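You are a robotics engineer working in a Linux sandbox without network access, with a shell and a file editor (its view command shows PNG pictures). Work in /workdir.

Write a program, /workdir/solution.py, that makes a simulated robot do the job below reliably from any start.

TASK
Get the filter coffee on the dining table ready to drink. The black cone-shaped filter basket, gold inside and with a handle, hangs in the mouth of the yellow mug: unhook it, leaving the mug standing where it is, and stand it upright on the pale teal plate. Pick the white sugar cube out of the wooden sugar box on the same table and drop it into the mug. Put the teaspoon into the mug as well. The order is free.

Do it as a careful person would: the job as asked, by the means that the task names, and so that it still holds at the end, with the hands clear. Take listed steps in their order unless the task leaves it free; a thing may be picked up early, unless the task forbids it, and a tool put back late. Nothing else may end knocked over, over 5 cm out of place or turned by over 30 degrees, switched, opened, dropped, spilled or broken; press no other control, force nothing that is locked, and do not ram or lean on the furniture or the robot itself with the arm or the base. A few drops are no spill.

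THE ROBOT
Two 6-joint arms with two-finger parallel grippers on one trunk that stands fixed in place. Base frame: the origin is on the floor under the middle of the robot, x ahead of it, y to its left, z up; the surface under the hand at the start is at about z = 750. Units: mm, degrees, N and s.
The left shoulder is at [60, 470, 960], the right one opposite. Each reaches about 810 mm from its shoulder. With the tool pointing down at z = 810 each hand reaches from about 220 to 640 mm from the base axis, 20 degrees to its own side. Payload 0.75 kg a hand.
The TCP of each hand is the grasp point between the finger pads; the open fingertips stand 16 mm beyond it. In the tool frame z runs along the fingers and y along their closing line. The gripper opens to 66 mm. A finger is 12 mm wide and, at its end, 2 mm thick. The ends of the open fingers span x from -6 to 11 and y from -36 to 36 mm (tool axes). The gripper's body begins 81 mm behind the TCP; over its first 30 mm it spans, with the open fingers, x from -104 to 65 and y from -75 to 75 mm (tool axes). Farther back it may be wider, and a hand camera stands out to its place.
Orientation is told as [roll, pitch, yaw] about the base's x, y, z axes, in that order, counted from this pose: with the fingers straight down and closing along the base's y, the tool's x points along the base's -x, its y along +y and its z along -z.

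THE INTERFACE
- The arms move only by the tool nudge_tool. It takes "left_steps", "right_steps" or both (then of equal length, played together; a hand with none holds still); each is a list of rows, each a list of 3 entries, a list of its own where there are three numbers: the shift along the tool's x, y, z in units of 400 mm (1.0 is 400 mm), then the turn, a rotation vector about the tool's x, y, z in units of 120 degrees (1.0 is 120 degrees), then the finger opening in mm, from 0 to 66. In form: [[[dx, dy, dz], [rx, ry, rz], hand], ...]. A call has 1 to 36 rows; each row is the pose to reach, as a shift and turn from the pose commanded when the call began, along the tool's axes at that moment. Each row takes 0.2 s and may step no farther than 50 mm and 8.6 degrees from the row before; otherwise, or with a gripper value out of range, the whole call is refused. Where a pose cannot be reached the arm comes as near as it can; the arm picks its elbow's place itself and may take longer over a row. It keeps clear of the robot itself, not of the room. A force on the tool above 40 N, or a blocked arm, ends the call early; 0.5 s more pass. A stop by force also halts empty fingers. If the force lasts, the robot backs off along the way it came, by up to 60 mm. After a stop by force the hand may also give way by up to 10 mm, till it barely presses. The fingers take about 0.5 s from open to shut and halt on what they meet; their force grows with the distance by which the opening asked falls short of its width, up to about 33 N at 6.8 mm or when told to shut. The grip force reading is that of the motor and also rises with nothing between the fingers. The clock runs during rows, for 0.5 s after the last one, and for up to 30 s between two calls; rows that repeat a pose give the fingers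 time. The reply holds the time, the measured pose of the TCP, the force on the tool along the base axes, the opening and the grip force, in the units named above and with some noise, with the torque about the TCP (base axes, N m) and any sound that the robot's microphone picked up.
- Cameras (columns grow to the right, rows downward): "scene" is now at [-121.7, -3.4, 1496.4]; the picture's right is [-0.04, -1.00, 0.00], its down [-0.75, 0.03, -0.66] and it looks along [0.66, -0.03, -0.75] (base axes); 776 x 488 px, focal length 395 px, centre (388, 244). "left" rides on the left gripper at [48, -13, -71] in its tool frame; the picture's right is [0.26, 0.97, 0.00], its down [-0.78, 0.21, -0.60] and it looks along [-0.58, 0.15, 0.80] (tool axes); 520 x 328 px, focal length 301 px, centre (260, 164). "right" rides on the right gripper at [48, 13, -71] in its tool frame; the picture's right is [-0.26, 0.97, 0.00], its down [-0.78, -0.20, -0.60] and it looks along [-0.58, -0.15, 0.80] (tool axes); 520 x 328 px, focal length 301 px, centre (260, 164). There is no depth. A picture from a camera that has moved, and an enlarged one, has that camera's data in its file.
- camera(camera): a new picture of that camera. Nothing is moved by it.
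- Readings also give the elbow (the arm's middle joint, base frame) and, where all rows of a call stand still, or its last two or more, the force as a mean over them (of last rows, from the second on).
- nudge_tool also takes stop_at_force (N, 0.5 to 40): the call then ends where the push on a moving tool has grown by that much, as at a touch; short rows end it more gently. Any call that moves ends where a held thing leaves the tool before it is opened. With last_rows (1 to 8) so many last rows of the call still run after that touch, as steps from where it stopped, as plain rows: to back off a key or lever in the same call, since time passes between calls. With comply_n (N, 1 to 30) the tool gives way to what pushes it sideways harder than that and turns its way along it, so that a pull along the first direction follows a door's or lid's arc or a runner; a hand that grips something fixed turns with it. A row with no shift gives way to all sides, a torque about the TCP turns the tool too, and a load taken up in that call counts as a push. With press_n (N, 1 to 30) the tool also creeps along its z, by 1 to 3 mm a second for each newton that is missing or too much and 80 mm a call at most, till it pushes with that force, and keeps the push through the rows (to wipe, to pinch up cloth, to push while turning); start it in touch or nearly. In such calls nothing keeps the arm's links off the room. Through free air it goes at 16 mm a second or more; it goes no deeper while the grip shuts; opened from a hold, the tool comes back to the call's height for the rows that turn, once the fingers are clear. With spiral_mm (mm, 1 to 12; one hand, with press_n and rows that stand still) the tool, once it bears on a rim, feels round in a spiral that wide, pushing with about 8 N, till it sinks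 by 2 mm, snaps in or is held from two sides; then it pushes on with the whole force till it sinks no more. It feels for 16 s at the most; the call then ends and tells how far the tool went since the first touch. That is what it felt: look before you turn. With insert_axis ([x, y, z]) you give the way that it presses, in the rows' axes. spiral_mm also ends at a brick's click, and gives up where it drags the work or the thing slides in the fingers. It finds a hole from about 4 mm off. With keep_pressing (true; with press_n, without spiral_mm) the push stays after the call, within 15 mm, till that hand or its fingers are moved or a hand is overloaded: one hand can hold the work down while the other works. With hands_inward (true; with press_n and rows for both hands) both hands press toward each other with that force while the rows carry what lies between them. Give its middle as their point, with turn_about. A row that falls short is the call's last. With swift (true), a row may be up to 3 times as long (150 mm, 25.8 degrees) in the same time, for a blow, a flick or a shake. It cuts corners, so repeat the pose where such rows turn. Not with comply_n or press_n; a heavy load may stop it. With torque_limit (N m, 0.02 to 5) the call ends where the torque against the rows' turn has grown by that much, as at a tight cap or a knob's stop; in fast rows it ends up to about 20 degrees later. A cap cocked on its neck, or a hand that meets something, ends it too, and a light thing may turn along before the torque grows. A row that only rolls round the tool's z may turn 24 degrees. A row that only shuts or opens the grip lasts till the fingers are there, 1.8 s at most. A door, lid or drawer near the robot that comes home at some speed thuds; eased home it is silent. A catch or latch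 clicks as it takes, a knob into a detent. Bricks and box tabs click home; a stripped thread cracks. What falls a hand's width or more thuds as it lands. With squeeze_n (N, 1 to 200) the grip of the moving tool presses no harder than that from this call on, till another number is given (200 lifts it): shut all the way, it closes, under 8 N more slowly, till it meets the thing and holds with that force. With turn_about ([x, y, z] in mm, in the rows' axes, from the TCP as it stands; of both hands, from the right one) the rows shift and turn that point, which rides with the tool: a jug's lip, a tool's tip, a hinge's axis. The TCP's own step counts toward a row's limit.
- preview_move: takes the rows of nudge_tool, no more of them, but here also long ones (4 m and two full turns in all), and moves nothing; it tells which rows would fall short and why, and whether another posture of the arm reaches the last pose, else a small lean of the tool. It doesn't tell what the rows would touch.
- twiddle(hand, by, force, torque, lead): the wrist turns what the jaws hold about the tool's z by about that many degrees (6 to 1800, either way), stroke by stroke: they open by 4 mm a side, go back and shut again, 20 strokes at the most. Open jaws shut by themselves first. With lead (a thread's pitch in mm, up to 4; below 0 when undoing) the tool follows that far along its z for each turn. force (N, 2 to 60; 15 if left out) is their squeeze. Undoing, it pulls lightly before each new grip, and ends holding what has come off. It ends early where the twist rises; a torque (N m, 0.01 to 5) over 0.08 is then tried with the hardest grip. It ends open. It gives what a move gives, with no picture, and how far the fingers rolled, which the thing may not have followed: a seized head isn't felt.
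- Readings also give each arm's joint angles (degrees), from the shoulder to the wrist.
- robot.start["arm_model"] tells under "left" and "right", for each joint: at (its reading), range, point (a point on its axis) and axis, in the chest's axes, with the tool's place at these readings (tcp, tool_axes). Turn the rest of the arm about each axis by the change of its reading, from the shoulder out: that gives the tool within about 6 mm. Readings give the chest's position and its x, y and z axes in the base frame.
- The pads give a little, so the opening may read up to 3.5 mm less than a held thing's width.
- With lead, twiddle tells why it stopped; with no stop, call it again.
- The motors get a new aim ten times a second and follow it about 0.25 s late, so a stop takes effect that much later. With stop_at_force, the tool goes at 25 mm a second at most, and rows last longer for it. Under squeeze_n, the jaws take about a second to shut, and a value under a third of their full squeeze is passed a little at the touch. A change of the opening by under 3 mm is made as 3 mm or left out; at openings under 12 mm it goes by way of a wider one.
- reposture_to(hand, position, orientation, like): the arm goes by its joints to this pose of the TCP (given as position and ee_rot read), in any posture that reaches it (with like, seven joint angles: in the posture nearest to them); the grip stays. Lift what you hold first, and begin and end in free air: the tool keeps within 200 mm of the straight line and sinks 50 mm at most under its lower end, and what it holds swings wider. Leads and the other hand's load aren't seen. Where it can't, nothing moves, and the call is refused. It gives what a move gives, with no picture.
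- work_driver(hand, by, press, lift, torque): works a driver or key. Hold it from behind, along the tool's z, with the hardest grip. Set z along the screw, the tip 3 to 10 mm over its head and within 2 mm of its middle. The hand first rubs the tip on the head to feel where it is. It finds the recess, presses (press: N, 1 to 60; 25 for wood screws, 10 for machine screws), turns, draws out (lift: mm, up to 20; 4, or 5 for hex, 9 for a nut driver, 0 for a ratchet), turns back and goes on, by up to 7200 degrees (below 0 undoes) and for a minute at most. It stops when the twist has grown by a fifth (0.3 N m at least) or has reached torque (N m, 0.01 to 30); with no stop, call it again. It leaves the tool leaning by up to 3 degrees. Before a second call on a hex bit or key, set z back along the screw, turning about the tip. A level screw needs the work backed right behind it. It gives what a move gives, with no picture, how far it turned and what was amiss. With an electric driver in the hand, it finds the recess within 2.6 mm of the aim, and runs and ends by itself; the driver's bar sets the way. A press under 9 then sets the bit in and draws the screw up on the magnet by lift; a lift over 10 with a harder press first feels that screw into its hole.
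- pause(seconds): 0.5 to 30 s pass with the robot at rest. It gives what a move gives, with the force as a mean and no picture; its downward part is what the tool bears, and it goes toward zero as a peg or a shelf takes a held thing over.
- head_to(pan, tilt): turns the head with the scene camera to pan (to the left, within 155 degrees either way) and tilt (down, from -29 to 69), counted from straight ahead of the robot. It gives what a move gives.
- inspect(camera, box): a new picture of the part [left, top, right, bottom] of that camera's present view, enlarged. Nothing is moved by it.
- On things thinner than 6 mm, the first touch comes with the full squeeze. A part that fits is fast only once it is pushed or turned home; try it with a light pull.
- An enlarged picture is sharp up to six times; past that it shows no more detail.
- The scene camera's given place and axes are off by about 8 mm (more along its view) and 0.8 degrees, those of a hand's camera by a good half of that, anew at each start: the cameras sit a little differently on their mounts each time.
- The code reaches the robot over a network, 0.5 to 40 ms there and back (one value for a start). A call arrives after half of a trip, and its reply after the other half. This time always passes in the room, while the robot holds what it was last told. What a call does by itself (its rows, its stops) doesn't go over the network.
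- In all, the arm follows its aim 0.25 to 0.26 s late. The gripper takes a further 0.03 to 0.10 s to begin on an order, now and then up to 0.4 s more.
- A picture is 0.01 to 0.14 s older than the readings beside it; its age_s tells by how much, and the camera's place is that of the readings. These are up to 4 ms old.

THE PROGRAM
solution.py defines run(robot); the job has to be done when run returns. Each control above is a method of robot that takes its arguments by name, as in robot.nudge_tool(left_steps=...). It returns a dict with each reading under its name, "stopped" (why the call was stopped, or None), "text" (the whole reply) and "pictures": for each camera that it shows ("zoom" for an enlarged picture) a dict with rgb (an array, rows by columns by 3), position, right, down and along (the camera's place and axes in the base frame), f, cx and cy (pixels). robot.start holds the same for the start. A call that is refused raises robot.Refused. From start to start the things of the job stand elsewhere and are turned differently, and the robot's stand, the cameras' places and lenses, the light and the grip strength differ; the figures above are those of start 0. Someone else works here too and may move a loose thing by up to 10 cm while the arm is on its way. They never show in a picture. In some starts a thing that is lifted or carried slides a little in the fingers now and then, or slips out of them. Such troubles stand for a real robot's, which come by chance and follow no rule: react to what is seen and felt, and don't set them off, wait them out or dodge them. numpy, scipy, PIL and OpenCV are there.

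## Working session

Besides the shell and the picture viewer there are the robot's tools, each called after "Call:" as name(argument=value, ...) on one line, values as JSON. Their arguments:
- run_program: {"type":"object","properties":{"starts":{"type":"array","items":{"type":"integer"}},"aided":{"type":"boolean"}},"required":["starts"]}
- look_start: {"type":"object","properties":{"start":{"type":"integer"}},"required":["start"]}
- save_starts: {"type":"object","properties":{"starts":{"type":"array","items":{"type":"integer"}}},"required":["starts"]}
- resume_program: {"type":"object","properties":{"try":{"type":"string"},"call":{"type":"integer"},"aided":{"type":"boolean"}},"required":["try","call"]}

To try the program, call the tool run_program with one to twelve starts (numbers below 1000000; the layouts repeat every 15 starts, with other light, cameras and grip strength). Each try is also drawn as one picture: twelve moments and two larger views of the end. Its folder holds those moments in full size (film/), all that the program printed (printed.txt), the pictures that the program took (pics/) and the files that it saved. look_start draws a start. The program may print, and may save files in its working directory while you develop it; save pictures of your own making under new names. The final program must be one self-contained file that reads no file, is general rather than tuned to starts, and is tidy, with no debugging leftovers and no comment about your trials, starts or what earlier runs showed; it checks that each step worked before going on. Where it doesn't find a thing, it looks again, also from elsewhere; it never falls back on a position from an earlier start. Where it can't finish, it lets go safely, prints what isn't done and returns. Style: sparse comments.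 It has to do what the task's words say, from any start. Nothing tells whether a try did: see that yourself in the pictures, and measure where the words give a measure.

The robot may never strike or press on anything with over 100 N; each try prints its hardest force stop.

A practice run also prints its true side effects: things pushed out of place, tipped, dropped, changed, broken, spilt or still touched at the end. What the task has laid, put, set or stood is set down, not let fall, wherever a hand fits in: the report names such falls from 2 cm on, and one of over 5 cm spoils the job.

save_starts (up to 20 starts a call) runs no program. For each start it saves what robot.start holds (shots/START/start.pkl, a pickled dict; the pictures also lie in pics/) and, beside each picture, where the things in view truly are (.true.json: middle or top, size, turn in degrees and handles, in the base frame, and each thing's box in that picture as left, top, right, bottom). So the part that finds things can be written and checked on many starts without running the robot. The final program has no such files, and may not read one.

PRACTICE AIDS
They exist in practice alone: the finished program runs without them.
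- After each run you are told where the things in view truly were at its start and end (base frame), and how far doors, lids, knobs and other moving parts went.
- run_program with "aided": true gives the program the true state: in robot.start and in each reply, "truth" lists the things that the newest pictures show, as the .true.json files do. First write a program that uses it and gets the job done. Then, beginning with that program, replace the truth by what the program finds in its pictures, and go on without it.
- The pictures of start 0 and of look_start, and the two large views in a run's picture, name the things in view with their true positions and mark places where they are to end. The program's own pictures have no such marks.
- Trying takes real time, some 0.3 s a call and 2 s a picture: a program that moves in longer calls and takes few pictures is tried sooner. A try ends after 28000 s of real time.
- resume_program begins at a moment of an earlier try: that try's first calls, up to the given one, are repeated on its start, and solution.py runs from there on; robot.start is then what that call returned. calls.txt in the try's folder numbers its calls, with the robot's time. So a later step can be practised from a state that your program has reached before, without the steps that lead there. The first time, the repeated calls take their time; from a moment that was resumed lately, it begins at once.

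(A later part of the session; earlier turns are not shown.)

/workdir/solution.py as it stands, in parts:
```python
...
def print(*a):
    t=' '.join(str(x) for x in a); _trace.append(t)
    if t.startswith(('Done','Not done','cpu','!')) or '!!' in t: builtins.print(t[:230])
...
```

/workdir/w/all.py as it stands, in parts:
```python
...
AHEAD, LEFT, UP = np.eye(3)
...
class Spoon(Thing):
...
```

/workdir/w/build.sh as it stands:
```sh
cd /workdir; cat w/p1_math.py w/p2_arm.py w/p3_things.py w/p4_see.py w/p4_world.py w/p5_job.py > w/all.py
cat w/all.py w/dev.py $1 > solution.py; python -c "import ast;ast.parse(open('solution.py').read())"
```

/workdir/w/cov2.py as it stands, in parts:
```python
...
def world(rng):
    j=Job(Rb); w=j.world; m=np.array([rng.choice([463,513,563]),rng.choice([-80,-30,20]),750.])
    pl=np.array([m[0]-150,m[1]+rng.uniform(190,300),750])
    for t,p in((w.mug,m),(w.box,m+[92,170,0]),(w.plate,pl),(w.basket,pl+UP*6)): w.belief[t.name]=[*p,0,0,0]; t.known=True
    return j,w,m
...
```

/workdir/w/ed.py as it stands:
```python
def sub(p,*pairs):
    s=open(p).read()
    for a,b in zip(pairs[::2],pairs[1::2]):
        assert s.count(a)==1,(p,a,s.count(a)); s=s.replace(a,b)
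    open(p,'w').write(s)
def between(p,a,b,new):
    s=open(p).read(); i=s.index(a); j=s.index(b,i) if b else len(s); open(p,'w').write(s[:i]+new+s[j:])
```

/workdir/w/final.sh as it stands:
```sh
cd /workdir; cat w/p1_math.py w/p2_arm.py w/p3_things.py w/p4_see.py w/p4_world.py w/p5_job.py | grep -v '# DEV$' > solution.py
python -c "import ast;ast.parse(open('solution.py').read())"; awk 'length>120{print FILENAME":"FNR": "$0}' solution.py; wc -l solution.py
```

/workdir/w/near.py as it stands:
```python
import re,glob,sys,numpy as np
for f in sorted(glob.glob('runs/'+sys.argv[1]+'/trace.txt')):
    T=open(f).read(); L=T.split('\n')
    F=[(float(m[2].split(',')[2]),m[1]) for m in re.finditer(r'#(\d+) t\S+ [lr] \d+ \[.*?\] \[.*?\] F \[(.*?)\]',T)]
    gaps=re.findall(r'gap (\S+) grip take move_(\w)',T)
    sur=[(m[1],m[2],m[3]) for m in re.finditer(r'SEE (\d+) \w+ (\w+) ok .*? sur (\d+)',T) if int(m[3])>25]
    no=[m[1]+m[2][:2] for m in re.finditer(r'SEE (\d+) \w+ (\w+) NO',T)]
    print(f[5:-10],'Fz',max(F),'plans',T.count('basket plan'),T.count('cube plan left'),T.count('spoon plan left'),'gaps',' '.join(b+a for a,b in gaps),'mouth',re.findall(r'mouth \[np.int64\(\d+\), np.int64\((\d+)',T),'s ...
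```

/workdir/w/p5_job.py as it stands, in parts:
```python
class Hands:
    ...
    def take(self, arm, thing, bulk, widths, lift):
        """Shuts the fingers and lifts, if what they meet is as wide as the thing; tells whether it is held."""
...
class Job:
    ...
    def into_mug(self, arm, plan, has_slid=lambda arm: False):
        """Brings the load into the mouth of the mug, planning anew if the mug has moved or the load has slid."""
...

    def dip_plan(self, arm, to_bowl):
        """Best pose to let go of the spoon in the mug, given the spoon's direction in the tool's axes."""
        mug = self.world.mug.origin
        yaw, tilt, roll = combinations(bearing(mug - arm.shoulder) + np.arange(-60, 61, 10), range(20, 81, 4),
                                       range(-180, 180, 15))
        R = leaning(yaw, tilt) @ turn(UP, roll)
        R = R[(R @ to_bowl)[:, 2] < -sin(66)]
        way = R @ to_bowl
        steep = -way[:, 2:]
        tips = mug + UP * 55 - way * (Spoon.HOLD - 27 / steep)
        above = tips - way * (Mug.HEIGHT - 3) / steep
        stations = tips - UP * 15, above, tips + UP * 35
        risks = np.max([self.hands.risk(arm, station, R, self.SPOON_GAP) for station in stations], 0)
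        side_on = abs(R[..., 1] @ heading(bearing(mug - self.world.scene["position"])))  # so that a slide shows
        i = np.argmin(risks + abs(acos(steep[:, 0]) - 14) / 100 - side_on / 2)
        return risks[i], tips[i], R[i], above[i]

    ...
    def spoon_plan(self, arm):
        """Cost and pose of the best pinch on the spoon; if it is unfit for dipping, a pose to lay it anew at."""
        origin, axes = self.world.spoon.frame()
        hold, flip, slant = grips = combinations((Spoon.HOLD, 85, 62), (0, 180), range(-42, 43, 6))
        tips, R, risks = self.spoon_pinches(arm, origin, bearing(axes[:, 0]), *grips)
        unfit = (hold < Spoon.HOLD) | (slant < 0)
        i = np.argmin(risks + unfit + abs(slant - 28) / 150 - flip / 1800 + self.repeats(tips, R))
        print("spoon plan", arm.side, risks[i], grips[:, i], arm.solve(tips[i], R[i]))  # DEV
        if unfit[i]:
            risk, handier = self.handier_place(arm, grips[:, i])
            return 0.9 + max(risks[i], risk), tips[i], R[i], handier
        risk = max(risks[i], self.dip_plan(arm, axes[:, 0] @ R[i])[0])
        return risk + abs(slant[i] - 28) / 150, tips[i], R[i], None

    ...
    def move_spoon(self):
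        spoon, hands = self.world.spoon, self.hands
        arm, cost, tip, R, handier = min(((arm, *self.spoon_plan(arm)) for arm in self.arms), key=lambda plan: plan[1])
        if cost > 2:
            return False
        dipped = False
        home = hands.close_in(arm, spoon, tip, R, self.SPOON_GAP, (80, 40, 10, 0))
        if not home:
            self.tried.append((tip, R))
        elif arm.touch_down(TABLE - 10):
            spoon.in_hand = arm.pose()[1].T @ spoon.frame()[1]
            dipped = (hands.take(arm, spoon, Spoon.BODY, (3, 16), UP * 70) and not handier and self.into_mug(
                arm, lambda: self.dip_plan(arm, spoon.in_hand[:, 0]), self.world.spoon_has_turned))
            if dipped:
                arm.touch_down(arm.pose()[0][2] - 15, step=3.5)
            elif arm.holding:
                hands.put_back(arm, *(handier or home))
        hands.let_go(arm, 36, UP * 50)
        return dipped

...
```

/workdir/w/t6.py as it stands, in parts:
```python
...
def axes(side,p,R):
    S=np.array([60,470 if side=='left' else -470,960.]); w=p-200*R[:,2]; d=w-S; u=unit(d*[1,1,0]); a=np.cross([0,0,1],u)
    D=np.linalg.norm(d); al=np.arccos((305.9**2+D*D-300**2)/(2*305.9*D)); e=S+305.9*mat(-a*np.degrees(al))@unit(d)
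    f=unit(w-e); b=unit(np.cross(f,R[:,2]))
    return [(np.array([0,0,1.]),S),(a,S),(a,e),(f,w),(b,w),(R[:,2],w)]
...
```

```bash
cd /workdir; grep -E "spoon plan right|mug plan|\* teaspoon|held thing|grip take|overlook|spoon (NO|ok).*|touch " runs/048_start10/trace.txt | awk '/spoon plan/{f=1} f' | grep -v "right spoon ok" | cut -c1-150 | head -50; grep -B3 -A1 "held thing" runs/048_start10/trace.txt runs/048_start12/trace.txt | cut -d- -f2- | cut -c1-150
```

```text
spoon plan right 0.02594003246415852 [104. 180.  30.] [ 19.   39.  -82.4  41.5  44.8  75.9]
      * teaspoon [479.0, -122.0, 753.0] yaw 90.0 tilt 0 [750.0, 757.0]
     SEE 54 right spoon NO sc -0.02 seen 0.42 bo 0.02 sur 0 [ 487.7 -179.   750.     0.    -0.    93.1] [-0.7 -1.3 -1.   1.  -0.4  2.8]
     SEE 58 scene spoon ok sc 0.52 seen 1.00 bo 0.89 sur 2581 [ 479.3 -120.9  750.     0.     0.    90.2] [ 6.6  3.1 -0.   0.2  0.1  0.3]
spoon plan right 0.026715467425669808 [104. 180.  30.] [ 26.   37.2 -78.8  40.8  43.   82.6]
touch move_spoon 11.6 [2.3 1.8 2.3 0.1 0.1]
  #75 t99.3 r 2 [ 477.7 -153.3  751.4] [1.7, 29.6, -85.4] F [-12.2, -6.4, 8.2] gap 10.5 grip take take
      * teaspoon [478.0, -122.0, 817.0] yaw 90.0 tilt 1 [813.0, 820.0]
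  #77 !! stopped in row 5 (right hand): the held thing left the tool; the commanded pose is now the measured one []
      * teaspoon [467.0, -172.0, 752.0] yaw 79.0 tilt 177 [746.0, 759.0]
mug plan right 0.025857743730376217 [560.6 -46.1 879.7] [ 29.8  30.9 -48.3  48.2  50.5 -79.7]
     SEE 85 scene spoon NO sc 0.45 seen 1.00 bo 0.65 sur 0 [ 459.6 -170.4  750.     0.     0.    75.8] [7.3 3.4 0.7 0.3 0.2 0.3]
     SEE 86 scene spoon NO sc 0.21 seen 1.00 bo 0.47 sur 0 [319.7 134.9 750.    0.    0.  -87.4] [7.3 3.4 0.7 0.3 0.2 0.3]
     SEE 87 scene spoon NO sc 0.17 seen 1.00 bo 0.55 sur 0 [ 805.6 -452.1  750.    -0.     0.   -50.5] [7.3 3.4 0.7 0.3 0.2 0.3]
overlook right 0.10553705479661794 [ 478.3 -137.3  954.4] [ 35.   52.5 -60.5   8.9  68.6 116. ]
  #88 t133.8 r 18 [ 477.5 -138.3  947.3] [7.2, 13.0, -82.4] F [-14.9, -11.0, -2.5] gap 65.9 follow travel overlook
spoon plan right 0.026745171792538498 [104. 180.  24.] [ 24.7  44.7 -91.5  35.1  34.6  93.6]
touch move_spoon 12.0 [ 3.   2.4  1.7 -0.  -0. ]
  #109 t156.0 r 2 [ 459.5 -202.3  751.2] [1.9, 23.7, -96.0] F [-10.0, -5.5, 10.2] gap 10.5 grip take take
      * teaspoon [469.0, -171.0, 753.0] yaw 78.0 tilt 177 [746.0, 759.0]
  #110 !! stopped in row 9 (right hand): the held thing left the tool; the commanded pose is now the measured one []
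      * teaspoon [463.0, -182.0, 752.0] yaw 81.0 tilt 177 [746.0, 759.0]
     SEE 118 scene spoon NO sc 0.43 seen 1.00 bo 0.63 sur 0 [ 461.3 -180.9  750.     0.     0.    84.2] [8.1 3.4 1.3 0.3 0.2 0.3]
     SEE 119 scene spoon NO sc 0.22 seen 1.00 bo 0.46 sur 0 [319.9 133.  750.   -0.   -0.  -87.4] [8.1 3.4 1.3 0.3 0.2 0.3]
     SEE 120 scene spoon NO sc 0.15 seen 1.00 bo 0.38 sur 0 [ 591.7 -292.8  750.     0.    -0.   182. ] [8.1 3.4 1.3 0.3 0.2 0.3]
overlook right 0.08267773584750918 [ 456.8 -158.4  932.8] [ 45.2  39.7 -42.8 -15.9  95.2 -89.1]
  #121 t190.5 r 25 [ 457.6 -156.4  927.9] [9.2, 16.0, 135.1] F [-15.6, -16.7, -3.1] gap 65.9 follow travel overlook
spoon plan right 0.03812088892129216 [104. 180.  30.] [ 21.1  45.6 -96.6  49.8  34.   75.5]
touch move_spoon 12.0 [2.8 2.5 1.4 0.1 0.4]
  #140 t211.9 r 2 [ 456.1 -211.7  751.8] [1.8, 30.0, -94.3] F [-9.7, -3.6, 6.8] gap 10.5 grip take take
      * teaspoon [461.0, -183.0, 810.0] yaw 80.0 tilt 177 [803.0, 816.0]
      * teaspoon [459.0, -183.0, 855.0] yaw 80.0 tilt 177 [848.0, 861.0]
mug plan right 0.026916901757344278 [560.4 -45.9 879.7] [ 29.8  30.1 -46.9  48.1  51.3 -79.5]
      * teaspoon [558.0, -71.0, 925.0] yaw -105.0 tilt 105 [861.0, 990.0]
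      * teaspoon [558.0, -70.0, 957.0] yaw -106.0 tilt 105 [893.0, 1022.0]
mug plan right 0.03520952069873782 [563.1 -46.1 879.7] [  24.4   22.4  -44.6   75.2   62.3 -107.3]
      * teaspoon [566.0, -58.0, 929.0] yaw 101.0 tilt 85 [863.0, 995.0]
      * teaspoon [567.0, -57.0, 932.0] yaw 97.0 tilt 84 [866.0, 998.0]
      * teaspoon [566.0, -42.0, 844.0] yaw 104.0 tilt 84 [778.0, 910.0]
      * teaspoon [567.0, -39.0, 843.0] yaw 98.0 tilt 84 [777.0, 909.0]
      * teaspoon [566.0, -39.0, 845.0] yaw 101.0 tilt 84 [779.0, 911.0]
      * teaspoon [566.0, -39.0, 851.0] yaw 94.0 tilt 84 [786.0, 917.0]
      * teaspoon [565.0, -40.0, 841.0] yaw 101.0 tilt 84 [775.0, 907.0]
      * teaspoon [564.0, -40.0, 838.0] yaw 100.0 tilt 84 [772.0, 903.0]
      * teaspoon [564.0, -41.0, 832.0] yaw 101.0 tilt 84 [767.0, 898.0]
touch none move_spoon [10.4  3.3  5. ]
      * teaspoon [563.0, -37.0, 809.0] yaw 94.0 tilt 56 [752.0, 865.0]
  #76 t101.6 r 9 [ 476.1 -155.   814.7] [1.1, 29.3, -86.1] F [-0.1, 0.9, -9.2] gap 10.5 follow glide shift
      * teaspoon [478.0, -122.0, 817.0] yaw 90.0 tilt 1 [813.0, 820.0]
  #77 t103.6 r 5 [ 475.8 -157.1  859.8] [1.1, 28.7, -85.9] F [-6.8, -3.8, -1.8] gap 0.0 follow glide shift
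runs/048_start10/trace.txt:  #77 !! stopped in row 5 (right hand): the held thing left the tool; the commanded pose is now the measured one []
      * teaspoon [467.0, -172.0, 752.0] yaw 79.0 tilt 177 [746.0, 759.0]
-
  #109 t156.0 r 2 [ 459.5 -202.3  751.2] [1.9, 23.7, -96.0] F [-10.0, -5.5, 10.2] gap 10.5 grip take take
      * teaspoon [469.0, -171.0, 753.0] yaw 78.0 tilt 177 [746.0, 759.0]
  #110 t158.7 r 9 [ 457.9 -206.3  809.7] [1.2, 22.5, -96.7] F [-3.9, -2.0, -0.3] gap 0.0 follow glide shift
runs/048_start10/trace.txt:  #110 !! stopped in row 9 (right hand): the held thing left the tool; the commanded pose is now the measured one []
      * teaspoon [463.0, -182.0, 752.0] yaw 81.0 tilt 177 [746.0, 759.0]
-
  #70 t92.1 r 9 [ 446.  -218.9  823. ] [1.9, 31.8, -88.8] F [-2.5, 0.5, -10.2] gap 10.8 follow glide shift
      * teaspoon [441.0, -181.0, 820.0] yaw 91.0 tilt 0 [816.0, 824.0]
  #71 t93.9 r 5 [ 446.3 -219.5  868.1] [2.0, 31.8, -88.9] F [-1.8, -0.5, -0.6] gap 0.0 follow glide shift
runs/048_start12/trace.txt:  #71 !! stopped in row 4 (right hand): the held thing left the tool; the commanded pose is now the measured one []
      * teaspoon [443.0, -231.0, 753.0] yaw 94.0 tilt 0 [750.0, 757.0]
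```

```bash
cd /workdir; python - <<'EOF'
import sys; sys.path.insert(0,'w')
from ed import *
sub('w/p5_job.py','''            dipped = (hands.take(arm, spoon, Spoon.BODY, (3, 16), UP * 70) and not handier and self.into_mug(
                arm, lambda: self.dip_plan(arm, spoon.in_hand[:, 0]), self.world.spoon_has_turned))
''','''            if hands.take(arm, spoon, Spoon.BODY, (3, 16), UP * 70) and not handier:
                dipped = self.into_mug(arm, lambda: self.dip_plan(arm, spoon.in_hand), self.world.spoon_has_turned)
''','''    def dip_plan(self, arm, to_bowl):
        """Best pose to let go of the spoon in the mug, given the spoon's direction in the tool's axes."""
        mug = self.world.mug.origin
''','''    def dip_plan(self, arm, in_hand):
        """Best pose to let go of the spoon in the mug, given the spoon's axes in those of the tool."""
        mug, to_bowl = self.world.mug.origin, in_hand[:, 0]
''','''self.dip_plan(arm, axes[:, 0] @ R[i])[0])''','''self.dip_plan(arm, R[i].T @ axes)[0])''')
EOF
sh w/final.sh; sh w/build.sh
```

```text
1349 solution.py
```

Call:
run_program(starts=[20448,20449,20450,20451,20452,20453,20454,20455,20456,20457,20458,20459])

```text
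start 20448: the program ran to its end; ended at 181 s after 116 calls; force stops 0; side effects: none; picture: runs/049_start20448/film.png
truly, at the start (base frame, mm): filter basket middle [524.0, 20.0, 882.0], turned 0.0 degrees; teal plate middle [340.0, 212.0, 758.0], turned 174.0 degrees; sugar cube middle [590.0, 190.0, 762.0], turned 0.0 degrees; yellow mug middle [525.0, 20.0, 796.0], turned 0.0 degrees; teaspoon middle [440.0, -130.0, 753.0], turned 90.0 degrees; wooden sugar box middle [605.0, 190.0, 777.0], turned 0.0 degrees
truly, at the end (base frame, mm): filter basket middle [351.0, 204.0, 796.0], turned -32.0 degrees; teal plate middle [340.0, 212.0, 758.0], turned 174.0 degrees; sugar cube middle [509.0, 41.0, 762.0], turned 22.0 degrees; yellow mug middle [525.0, 20.0, 796.0], turned 0.0 degrees; teaspoon middle [513.0, 3.0, 813.0], turned 86.0 degrees
Done.
cpu 31

start 20449: the program ran to its end; ended at 180 s after 116 calls; force stops 0; side effects: none; picture: runs/049_start20449/film.png
truly, at the start (base frame, mm): filter basket middle [524.0, -30.0, 882.0], turned 0.0 degrees; teal plate middle [383.0, 158.0, 758.0], turned -88.0 degrees; sugar cube middle [590.0, 140.0, 762.0], turned 0.0 degrees; yellow mug middle [525.0, -30.0, 796.0], turned 0.0 degrees; teaspoon middle [440.0, -180.0, 753.0], turned 90.0 degrees; wooden sugar box middle [605.0, 140.0, 777.0], turned 0.0 degrees
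truly, at the end (base frame, mm): filter basket middle [394.0, 171.0, 796.0], turned 40.0 degrees; teal plate middle [383.0, 158.0, 758.0], turned -88.0 degrees; sugar cube middle [492.0, -42.0, 764.0], turned -169.0 degrees; yellow mug middle [525.0, -30.0, 796.0], turned 0.0 degrees; teaspoon middle [514.0, -23.0, 809.0], turned -87.0 degrees
Done.
cpu 31

start 20450: the program ran to its end; ended at 174 s after 112 calls; force stops 0; side effects: none; picture: runs/049_start20450/film.png
truly, at the start (base frame, mm): filter basket middle [524.0, -30.0, 882.0], turned 0.0 degrees; teal plate middle [365.0, 266.0, 758.0], turned -75.0 degrees; sugar cube middle [590.0, 140.0, 762.0], turned 0.0 degrees; yellow mug middle [525.0, -30.0, 796.0], turned 0.0 degrees; teaspoon middle [440.0, -180.0, 753.0], turned 90.0 degrees
truly, at the end (base frame, mm): filter basket middle [377.0, 274.0, 796.0], turned 61.0 degrees; teal plate middle [365.0, 266.0, 758.0], turned -75.0 degrees; sugar cube middle [530.0, -23.0, 764.0], turned -24.0 degrees; yellow mug middle [525.0, -30.0, 796.0], turned 0.0 degrees; teaspoon middle [511.0, -23.0, 809.0], turned -99.0 degrees
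Done.
cpu 29

start 20451: the program ran to its end; ended at 175 s after 113 calls; force stops 0; side effects: none; picture: runs/049_start20451/film.png
truly, at the start (base frame, mm): filter basket middle [474.0, -80.0, 882.0], turned 0.0 degrees; teal plate middle [313.0, 134.0, 758.0], turned -30.0 degrees; sugar cube middle [540.0, 90.0, 762.0], turned 0.0 degrees; yellow mug middle [475.0, -80.0, 796.0], turned 0.0 degrees; teaspoon middle [390.0, -230.0, 753.0], turned 90.0 degrees; wooden sugar box middle [555.0, 90.0, 777.0], turned 0.0 degrees
truly, at the end (base frame, mm): filter basket middle [314.0, 157.0, 796.0], turned 73.0 degrees; teal plate middle [313.0, 134.0, 758.0], turned -30.0 degrees; yellow mug middle [475.0, -80.0, 796.0], turned 0.0 degrees; teaspoon middle [462.0, -73.0, 809.0], turned -97.0 degrees
Done.
cpu 29

start 20452: the program ran to its end; ended at 154 s after 99 calls; force stops 0; side effects: none; picture: runs/049_start20452/film.png
truly, at the start (base frame, mm): filter basket middle [474.0, -30.0, 882.0], turned 0.0 degrees; teal plate middle [307.0, 278.0, 758.0], turned 75.0 degrees; sugar cube middle [540.0, 140.0, 762.0], turned 0.0 degrees; yellow mug middle [475.0, -30.0, 796.0], turned 0.0 degrees; teaspoon middle [390.0, -180.0, 753.0], turned 90.0 degrees; wooden sugar box middle [555.0, 140.0, 777.0], turned 0.0 degrees
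truly, at the end (base frame, mm): filter basket middle [318.0, 297.0, 796.0], turned 71.0 degrees; teal plate middle [307.0, 278.0, 758.0], turned 75.0 degrees; yellow mug middle [475.0, -30.0, 796.0], turned 0.0 degrees; teaspoon middle [461.0, -23.0, 808.0], turned -75.0 degrees
Done.
cpu 28

start 20453: the program ran to its end; ended at 173 s after 113 calls; force stops 0; side effects: none; picture: runs/049_start20453/film.png
truly, at the start (base frame, mm): filter basket middle [524.0, -30.0, 882.0], turned 0.0 degrees; teal plate middle [371.0, 238.0, 758.0], turned 137.0 degrees; sugar cube middle [590.0, 140.0, 762.0], turned 0.0 degrees; yellow mug middle [525.0, -30.0, 796.0], turned 0.0 degrees; teaspoon middle [440.0, -180.0, 753.0], turned 90.0 degrees; wooden sugar box middle [605.0, 140.0, 777.0], turned 0.0 degrees
truly, at the end (base frame, mm): filter basket middle [384.0, 250.0, 796.0], turned 52.0 degrees; teal plate middle [371.0, 238.0, 758.0], turned 136.0 degrees; sugar cube middle [530.0, -22.0, 764.0], turned -28.0 degrees; yellow mug middle [525.0, -30.0, 796.0], turned 0.0 degrees; teaspoon middle [513.0, -23.0, 809.0], turned -96.0 degrees
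Done.
cpu 28

start 20454: the program ran to its end; ended at 155 s after 100 calls; force stops 0; side effects: none; picture: runs/049_start20454/film.png
truly, at the start (base frame, mm): filter basket middle [524.0, -30.0, 882.0], turned 0.0 degrees; teal plate middle [383.0, 165.0, 758.0], turned -77.0 degrees; sugar cube middle [590.0, 140.0, 762.0], turned 0.0 degrees; yellow mug middle [525.0, -30.0, 796.0], turned 0.0 degrees; teaspoon middle [440.0, -180.0, 753.0], turned 90.0 degrees
truly, at the end (base frame, mm): filter basket middle [389.0, 172.0, 796.0], turned 54.0 degrees; teal plate middle [383.0, 165.0, 758.0], turned -77.0 degrees; sugar cube middle [530.0, -23.0, 764.0], turned -23.0 degrees; yellow mug middle [525.0, -30.0, 796.0], turned 0.0 degrees; teaspoon middle [514.0, -23.0, 809.0], turned -90.0 degrees
Done.
cpu 27

start 20455: the program ran to its end; ended at 163 s after 102 calls; force stops 0; side effects: none; picture: runs/049_start20455/film.png
truly, at the start (base frame, mm): filter basket middle [574.0, -30.0, 882.0], turned 0.0 degrees; teal plate middle [418.0, 157.0, 758.0], turned -87.0 degrees; sugar cube middle [640.0, 140.0, 762.0], turned 0.0 degrees; yellow mug middle [575.0, -30.0, 796.0], turned 0.0 degrees; teaspoon middle [490.0, -180.0, 753.0], turned 90.0 degrees
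truly, at the end (base frame, mm): filter basket middle [422.0, 141.0, 796.0], turned -57.0 degrees; teal plate middle [418.0, 157.0, 758.0], turned -87.0 degrees; sugar cube middle [571.0, -45.0, 762.0], turned -69.0 degrees; yellow mug middle [575.0, -30.0, 796.0], turned 0.0 degrees; teaspoon middle [567.0, -53.0, 817.0], turned 92.0 degrees
Done.
cpu 27

start 20456: the program ran to its end; ended at 160 s after 107 calls; force stops 0; side effects: none; picture: runs/049_start20456/film.png
truly, at the start (base frame, mm): filter basket middle [574.0, 20.0, 882.0], turned 0.0 degrees; teal plate middle [426.0, 305.0, 758.0], turned -89.0 degrees; sugar cube middle [640.0, 190.0, 762.0], turned 0.0 degrees; yellow mug middle [575.0, 20.0, 796.0], turned 0.0 degrees; teaspoon middle [490.0, -130.0, 753.0], turned 90.0 degrees
truly, at the end (base frame, mm): filter basket middle [432.0, 319.0, 796.0], turned 60.0 degrees; teal plate middle [426.0, 305.0, 758.0], turned -89.0 degrees; sugar cube middle [581.0, 24.0, 762.0], turned -46.0 degrees; yellow mug middle [575.0, 20.0, 796.0], turned 0.0 degrees; teaspoon middle [544.0, 25.0, 816.0], turned -10.0 degrees
Done.
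cpu 27

start 20457: the program ran to its end; ended at 164 s after 109 calls; force stops 0; side effects: none; picture: runs/049_start20457/film.png
truly, at the start (base frame, mm): filter basket middle [524.0, -30.0, 882.0], turned 0.0 degrees; teal plate middle [348.0, 175.0, 758.0], turned 68.0 degrees; sugar cube middle [590.0, 140.0, 762.0], turned 0.0 degrees; yellow mug middle [525.0, -30.0, 796.0], turned 0.0 degrees; teaspoon middle [440.0, -180.0, 753.0], turned 90.0 degrees; wooden sugar box middle [605.0, 140.0, 777.0], turned 0.0 degrees
truly, at the end (base frame, mm): filter basket middle [360.0, 155.0, 796.0], turned -44.0 degrees; teal plate middle [348.0, 175.0, 758.0], turned 68.0 degrees; sugar cube middle [511.0, -16.0, 764.0], turned 7.0 degrees; yellow mug middle [525.0, -30.0, 796.0], turned 0.0 degrees; teaspoon middle [516.0, -23.0, 809.0], turned -87.0 degrees
Done.
cpu 27

start 20458: the program ran to its end; ended at 179 s after 119 calls; force stops 0; side effects: none; picture: runs/049_start20458/film.png
truly, at the start (base frame, mm): filter basket middle [474.0, -30.0, 882.0], turned 0.0 degrees; teal plate middle [318.0, 245.0, 758.0], turned 82.0 degrees; sugar cube middle [540.0, 140.0, 762.0], turned 0.0 degrees; yellow mug middle [475.0, -30.0, 796.0], turned 0.0 degrees; teaspoon middle [390.0, -180.0, 753.0], turned 90.0 degrees; wooden sugar box middle [555.0, 140.0, 777.0], turned 0.0 degrees
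truly, at the end (base frame, mm): filter basket middle [333.0, 262.0, 796.0], turned 58.0 degrees; teal plate middle [318.0, 245.0, 758.0], turned 82.0 degrees; sugar cube middle [472.0, -22.0, 762.0], turned -55.0 degrees; yellow mug middle [475.0, -30.0, 796.0], turned 0.0 degrees; teaspoon middle [465.0, -23.0, 809.0], turned -92.0 degrees
Done.
cpu 32

start 20459: the program ran to its end; ended at 159 s after 105 calls; force stops 0; side effects: none; picture: runs/049_start20459/film.png
truly, at the start (base frame, mm): filter basket middle [524.0, 20.0, 882.0], turned 0.0 degrees; teal plate middle [341.0, 232.0, 758.0], turned -94.0 degrees; sugar cube middle [590.0, 190.0, 762.0], turned 0.0 degrees; yellow mug middle [525.0, 20.0, 796.0], turned 0.0 degrees; teaspoon middle [440.0, -130.0, 753.0], turned 90.0 degrees; wooden sugar box middle [605.0, 190.0, 777.0], turned 0.0 degrees
truly, at the end (base frame, mm): filter basket middle [359.0, 241.0, 796.0], turned 34.0 degrees; teal plate middle [341.0, 232.0, 758.0], turned -94.0 degrees; yellow mug middle [525.0, 20.0, 796.0], turned 0.0 degrees; teaspoon middle [514.0, 12.0, 808.0], turned 92.0 degrees
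Done.
cpu 27
```

```bash
cd /workdir; python w/near.py '049*' | cut -c1-140; for d in runs/049_*; do echo -n "${d: -5} "; grep -h "^hang" $d/trace.txt | tr '\n' ' '; echo; done; sh w/final.sh; cp solution.py w/clean_v9.py; grep -n "DEV\|print(\|pickle\|open(\|sys\.\|truth" solution.py; python - <<'EOF'
import ast,re,collections
src=open('/workdir/solution.py').read(); t=ast.parse(src)
words=collections.Counter(re.findall(r'[A-Za-z_]\w*',src))
defs=[n.name for n in ast.walk(t) if isinstance(n,(ast.FunctionDef,ast.ClassDef))]+[x.id for n in ast.walk(t) if isinstance(n,ast.Assign) for tg in n.targets for x in ast.walk(tg) if isinstance(x,ast.Name)]
print('used once:',sorted({d for d in defs if words[d]<2}))
EOF
grep -n "#" solution.py | cut -c1-150
```

```text
049_start20448 Fz (15.2, '43') plans 1 2 1 gaps b2.0 c14.8 s10.5 mouth [] sur [('62', 'cube')] no 57cu 81cu
049_start20449 Fz (14.7, '39') plans 1 2 1 gaps b2.0 c15.0 s10.5 mouth [] sur [('61', 'cube'), ('67', 'cube')] no 56cu 81cu
049_start20450 Fz (17.6, '93') plans 1 1 2 gaps b2.0 c14.8 s10.7 mouth [] sur [('70', 'spoon'), ('74', 'spoon')] no 62cu
049_start20451 Fz (16.3, '94') plans 1 1 2 gaps b2.4 c15.0 s10.6 mouth [] sur [('80', 'spoon')] no 69cu 77sp
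049_start20452 Fz (21.7, '36') plans 1 1 1 gaps b2.2 c14.8 s10.7 mouth [] sur [] no 63cu
049_start20453 Fz (17.3, '92') plans 1 1 2 gaps b2.0 c14.9 s10.6 mouth [] sur [('78', 'spoon')] no 66cu 74sp
049_start20454 Fz (18.9, '34') plans 1 1 1 gaps b2.3 c14.8 s10.7 mouth [] sur [] no 63cu
049_start20455 Fz (17.7, '81') plans 1 1 1 gaps b3.1 c14.9 s10.8 mouth [] sur [] no 64cu
049_start20456 Fz (14.8, '38') plans 1 1 1 gaps b2.2 c15.0 s10.6 mouth [] sur [] no 68cu
049_start20457 Fz (16.6, '40') plans 1 1 1 gaps b4.8 c14.8 s10.6 mouth [] sur [] no 71cu
049_start20458 Fz (18.2, '99') plans 1 2 1 gaps b2.0 c14.8 s10.5 mouth [] sur [('58', 'cube')] no 32pl 53cu 82cu
049_start20459 Fz (17.1, '40') plans 1 1 1 gaps b4.3 c14.8 s10.5 mouth [] sur [] no 68cu
20448 hang 0.29 [-0.  0. -0.] 
20449 hang 0.29 [0. 0. 0.] 
20450 hang 0.3 [-0. -0. -0.] 
20451 hang 0.28 [-0.  0.  0.] 
20452 hang 0.27 [-0. -0. -0.] 
20453 hang 0.3 [ 0.  0. -0.] 
20454 hang 0.32 [-0. -0.  0.] 
20455 hang 0.26 [ 0.  4. -0.] 
20456 hang 0.24 [ 0. -0. -0.] 
20457 hang 0.31 [-0.  0.  0.] 
20458 hang 0.3 [-0. -0.  0.] 
20459 hang 0.29 [ 0. -0.  0.] 
1349 solution.py
1347:        print("Stopped by a refused call:", refusal)
1349:    print("Not done: " + ", ".join(job.undone) if job.undone else "Done.")
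used once: ['__getitem__', '__setitem__']
15:TIP = np.array([2.7, 0.0, 16.0])  # middle of the fingertips, from the TCP
145:    TOUCH = 15  # N of upward force, more than the joints' friction accounts for
152:        belief.add(side, [2, 2, 2, 3, 2, 3])  # shift of the tips, offsets of the wrist's joints
265:        stalls = -1  # the first step may only take up the joints' friction
288:# Weights of log red, green and blue that give a step of about 1 into a thing across a clear edge.
330:    STEP, SYMMETRY, YAW_STEP = 3, 1, 1  # of the search
331:    ROUGH = 0.8  # error of the outline
332:    SHOWN, PROOF = 0.2, 0.5  # share of the outline that must be in view, and of that on edges
333:    STRICTER = 0.08, 0  # by how much both are higher when it is sought afresh
337:        self.hints = []  # spots that looked somewhat like it when it was not found
373:    BULK = np.r_[BODY, ring(92, 30)]  # with the handle pointing any way
375:    handle = np.zeros(3)  # the way it points, in the basket's own frame; zero while unknown
465:    HOLD = 104  # from the end of the bowl to the fingers
472:    in_hand = None  # its axes in those of the tool that holds it
697:                foot = other.HEIGHT / 3 * (thing is self.cube)  # the cube may lie in front of it
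960:            world.find(world.spoon)  # so that its bowl is not taken for the cube
1063:        for goal, upright in goals[:1]:  # no low, straight way, as when it lies on its side
1259:        side_on = abs(R[..., 1] @ heading(bearing(mug - self.world.scene["position"])))  # so that a slide shows
1322:                world.robot.pause(seconds=15)  # for spoon and cube to come to rest
```

Call:
run_program(starts=[33360,33361,33362,33363,33364,33365,33366,33367,33368,33369,33370,33371])

```text
start 33360: the program ran to its end; ended at 154 s after 97 calls; force stops 0; side effects: none; picture: runs/050_start33360/film.png
truly, at the start (base frame, mm): filter basket middle [474.0, -30.0, 882.0], turned 0.0 degrees; teal plate middle [328.0, 269.0, 758.0], turned -30.0 degrees; sugar cube middle [540.0, 140.0, 762.0], turned 0.0 degrees; yellow mug middle [475.0, -30.0, 796.0], turned 0.0 degrees; teaspoon middle [390.0, -180.0, 753.0], turned 90.0 degrees; wooden sugar box middle [555.0, 140.0, 777.0], turned 0.0 degrees
truly, at the end (base frame, mm): filter basket middle [336.0, 278.0, 796.0], turned 65.0 degrees; teal plate middle [328.0, 269.0, 758.0], turned -30.0 degrees; sugar cube middle [479.0, -20.0, 764.0], turned -166.0 degrees; yellow mug middle [475.0, -30.0, 796.0], turned 0.0 degrees; teaspoon middle [465.0, -23.0, 809.0], turned -90.0 degrees
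Done.

start 33361: the program ran to its end; ended at 179 s after 116 calls; force stops 0; side effects: none; picture: runs/050_start33361/film.png
truly, at the start (base frame, mm): filter basket middle [524.0, -30.0, 882.0], turned 0.0 degrees; teal plate middle [399.0, 262.0, 758.0], turned 176.0 degrees; sugar cube middle [590.0, 140.0, 762.0], turned 0.0 degrees; yellow mug middle [525.0, -30.0, 796.0], turned 0.0 degrees; teaspoon middle [440.0, -180.0, 753.0], turned 90.0 degrees; wooden sugar box middle [605.0, 140.0, 777.0], turned 0.0 degrees
truly, at the end (base frame, mm): filter basket middle [408.0, 272.0, 796.0], turned 61.0 degrees; teal plate middle [399.0, 262.0, 758.0], turned 176.0 degrees; sugar cube middle [521.0, -22.0, 762.0], turned -34.0 degrees; yellow mug middle [525.0, -30.0, 796.0], turned 0.0 degrees; teaspoon middle [512.0, -23.0, 809.0], turned -93.0 degrees
Done.

start 33362: the program ran to its end; ended at 169 s after 112 calls; force stops 0; side effects: none; picture: runs/050_start33362/film.png
truly, at the start (base frame, mm): filter basket middle [524.0, -30.0, 882.0], turned 0.0 degrees; teal plate middle [350.0, 278.0, 758.0], turned -105.0 degrees; sugar cube middle [590.0, 140.0, 762.0], turned 0.0 degrees; yellow mug middle [525.0, -30.0, 796.0], turned 0.0 degrees; teaspoon middle [440.0, -180.0, 753.0], turned 90.0 degrees; wooden sugar box middle [605.0, 140.0, 777.0], turned 0.0 degrees
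truly, at the end (base frame, mm): filter basket middle [357.0, 290.0, 796.0], turned 60.0 degrees; teal plate middle [350.0, 278.0, 758.0], turned -105.0 degrees; sugar cube middle [531.0, -23.0, 764.0], turned -33.0 degrees; yellow mug middle [525.0, -30.0, 796.0], turned 0.0 degrees; teaspoon middle [514.0, -23.0, 809.0], turned -86.0 degrees
Done.

start 33363: the program ran to its end; ended at 164 s after 106 calls; force stops 0; side effects: none; picture: runs/050_start33363/film.png
truly, at the start (base frame, mm): filter basket middle [524.0, 20.0, 882.0], turned 0.0 degrees; teal plate middle [340.0, 212.0, 758.0], turned 174.0 degrees; sugar cube middle [590.0, 190.0, 762.0], turned 0.0 degrees; yellow mug middle [525.0, 20.0, 796.0], turned 0.0 degrees; teaspoon middle [440.0, -130.0, 753.0], turned 90.0 degrees; wooden sugar box middle [605.0, 190.0, 777.0], turned 0.0 degrees
truly, at the end (base frame, mm): filter basket middle [350.0, 202.0, 796.0], turned -32.0 degrees; teal plate middle [340.0, 212.0, 758.0], turned 174.0 degrees; sugar cube middle [513.0, 24.0, 762.0], turned 48.0 degrees; yellow mug middle [525.0, 20.0, 796.0], turned 0.0 degrees; teaspoon middle [512.0, 13.0, 808.0], turned 97.0 degrees
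Done.

start 33364: the program ran to its end; ended at 157 s after 104 calls; force stops 0; side effects: none; picture: runs/050_start33364/film.png
truly, at the start (base frame, mm): filter basket middle [524.0, -30.0, 882.0], turned 0.0 degrees; teal plate middle [383.0, 158.0, 758.0], turned -88.0 degrees; sugar cube middle [590.0, 140.0, 762.0], turned 0.0 degrees; yellow mug middle [525.0, -30.0, 796.0], turned 0.0 degrees; teaspoon middle [440.0, -180.0, 753.0], turned 90.0 degrees; wooden sugar box middle [605.0, 140.0, 777.0], turned 0.0 degrees
truly, at the end (base frame, mm): filter basket middle [396.0, 169.0, 796.0], turned 40.0 degrees; teal plate middle [383.0, 158.0, 758.0], turned -88.0 degrees; sugar cube middle [533.0, -26.0, 762.0], turned -65.0 degrees; yellow mug middle [525.0, -30.0, 796.0], turned 0.0 degrees; teaspoon middle [514.0, -23.0, 809.0], turned -97.0 degrees
Done.

start 33365: the program ran to its end; ended at 174 s after 115 calls; force stops 0; side effects: none; picture: runs/050_start33365/film.png
truly, at the start (base frame, mm): filter basket middle [524.0, -30.0, 882.0], turned 0.0 degrees; teal plate middle [365.0, 266.0, 758.0], turned -75.0 degrees; sugar cube middle [590.0, 140.0, 762.0], turned 0.0 degrees; yellow mug middle [525.0, -30.0, 796.0], turned 0.0 degrees; teaspoon middle [440.0, -180.0, 753.0], turned 90.0 degrees; wooden sugar box middle [605.0, 140.0, 777.0], turned 0.0 degrees
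truly, at the end (base frame, mm): filter basket middle [371.0, 277.0, 796.0], turned 60.0 degrees; teal plate middle [365.0, 266.0, 758.0], turned -75.0 degrees; sugar cube middle [522.0, -32.0, 762.0], turned -30.0 degrees; yellow mug middle [525.0, -30.0, 796.0], turned 0.0 degrees; teaspoon middle [514.0, -23.0, 809.0], turned -92.0 degrees
Done.

start 33366: the program ran to its end; ended at 166 s after 113 calls; force stops 0; side effects: none; picture: runs/050_start33366/film.png
truly, at the start (base frame, mm): filter basket middle [474.0, -80.0, 882.0], turned 0.0 degrees; teal plate middle [313.0, 134.0, 758.0], turned -30.0 degrees; sugar cube middle [540.0, 90.0, 762.0], turned 0.0 degrees; yellow mug middle [475.0, -80.0, 796.0], turned 0.0 degrees; teaspoon middle [390.0, -230.0, 753.0], turned 90.0 degrees; wooden sugar box middle [555.0, 90.0, 777.0], turned 0.0 degrees
truly, at the end (base frame, mm): filter basket middle [319.0, 161.0, 796.0], turned 71.0 degrees; teal plate middle [313.0, 134.0, 758.0], turned -30.0 degrees; yellow mug middle [475.0, -80.0, 796.0], turned 0.0 degrees; teaspoon middle [464.0, -73.0, 809.0], turned -93.0 degrees
Done.

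start 33367: the program ran to its end; ended at 160 s after 105 calls; force stops 0; side effects: none; picture: runs/050_start33367/film.png
truly, at the start (base frame, mm): filter basket middle [474.0, -30.0, 882.0], turned 0.0 degrees; teal plate middle [307.0, 278.0, 758.0], turned 75.0 degrees; sugar cube middle [540.0, 140.0, 762.0], turned 0.0 degrees; yellow mug middle [475.0, -30.0, 796.0], turned 0.0 degrees; teaspoon middle [390.0, -180.0, 753.0], turned 90.0 degrees; wooden sugar box middle [555.0, 140.0, 777.0], turned 0.0 degrees
truly, at the end (base frame, mm): filter basket middle [315.0, 298.0, 796.0], turned 68.0 degrees; teal plate middle [307.0, 278.0, 758.0], turned 75.0 degrees; sugar cube middle [470.0, -15.0, 762.0], turned -13.0 degrees; yellow mug middle [475.0, -30.0, 796.0], turned 0.0 degrees; teaspoon middle [465.0, -23.0, 809.0], turned -90.0 degrees
Done.

start 33368: the program ran to its end; ended at 178 s after 117 calls; force stops 0; side effects: none; picture: runs/050_start33368/film.png
truly, at the start (base frame, mm): filter basket middle [524.0, -30.0, 882.0], turned 0.0 degrees; teal plate middle [371.0, 238.0, 758.0], turned 137.0 degrees; sugar cube middle [590.0, 140.0, 762.0], turned 0.0 degrees; yellow mug middle [525.0, -30.0, 796.0], turned 0.0 degrees; teaspoon middle [440.0, -180.0, 753.0], turned 90.0 degrees; wooden sugar box middle [605.0, 140.0, 777.0], turned 0.0 degrees
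truly, at the end (base frame, mm): filter basket middle [382.0, 251.0, 796.0], turned 51.0 degrees; teal plate middle [371.0, 238.0, 758.0], turned 137.0 degrees; sugar cube middle [522.0, -17.0, 764.0], turned 14.0 degrees; yellow mug middle [525.0, -30.0, 796.0], turned 0.0 degrees; teaspoon middle [514.0, -23.0, 809.0], turned -93.0 degrees
Done.

start 33369: the program ran to its end; ended at 154 s after 101 calls; force stops 0; side effects: none; picture: runs/050_start33369/film.png
truly, at the start (base frame, mm): filter basket middle [524.0, -30.0, 882.0], turned 0.0 degrees; teal plate middle [383.0, 165.0, 758.0], turned -77.0 degrees; sugar cube middle [590.0, 140.0, 762.0], turned 0.0 degrees; yellow mug middle [525.0, -30.0, 796.0], turned 0.0 degrees; teaspoon middle [440.0, -180.0, 753.0], turned 90.0 degrees; wooden sugar box middle [605.0, 140.0, 777.0], turned 0.0 degrees
truly, at the end (base frame, mm): filter basket middle [392.0, 178.0, 796.0], turned 55.0 degrees; teal plate middle [383.0, 165.0, 758.0], turned -77.0 degrees; sugar cube middle [515.0, -12.0, 764.0], turned -3.0 degrees; yellow mug middle [525.0, -30.0, 796.0], turned 0.0 degrees; teaspoon middle [515.0, -23.0, 809.0], turned -91.0 degrees
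Done.

start 33370: the program ran to its end; ended at 238 s after 160 calls; force stops 0; side effects: none; picture: runs/050_start33370/film.png
truly, at the start (base frame, mm): filter basket middle [574.0, -30.0, 882.0], turned 0.0 degrees; teal plate middle [418.0, 157.0, 758.0], turned -87.0 degrees; sugar cube middle [640.0, 140.0, 762.0], turned 0.0 degrees; yellow mug middle [575.0, -30.0, 796.0], turned 0.0 degrees; teaspoon middle [490.0, -180.0, 753.0], turned 90.0 degrees; wooden sugar box middle [655.0, 140.0, 777.0], turned 0.0 degrees
truly, at the end (base frame, mm): filter basket middle [432.0, 164.0, 796.0], turned 39.0 degrees; teal plate middle [418.0, 157.0, 758.0], turned -87.0 degrees; sugar cube middle [575.0, -47.0, 762.0], turned -61.0 degrees; yellow mug middle [575.0, -30.0, 796.0], turned 0.0 degrees; teaspoon middle [565.0, -37.0, 808.0], turned 91.0 degrees
Done.

start 33371: the program ran to its end; ended at 174 s after 118 calls; force stops 0; side effects: none; picture: runs/050_start33371/film.png
truly, at the start (base frame, mm): filter basket middle [574.0, 20.0, 882.0], turned 0.0 degrees; teal plate middle [426.0, 305.0, 758.0], turned -89.0 degrees; sugar cube middle [640.0, 190.0, 762.0], turned 0.0 degrees; yellow mug middle [575.0, 20.0, 796.0], turned 0.0 degrees; teaspoon middle [490.0, -130.0, 753.0], turned 90.0 degrees; wooden sugar box middle [655.0, 190.0, 777.0], turned 0.0 degrees
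truly, at the end (base frame, mm): filter basket middle [431.0, 319.0, 796.0], turned 61.0 degrees; teal plate middle [426.0, 305.0, 758.0], turned -89.0 degrees; sugar cube middle [579.0, 29.0, 764.0], turned -17.0 degrees; yellow mug middle [575.0, 20.0, 796.0], turned 0.0 degrees; teaspoon middle [557.0, 27.0, 809.0], turned -60.0 degrees
Done.
```

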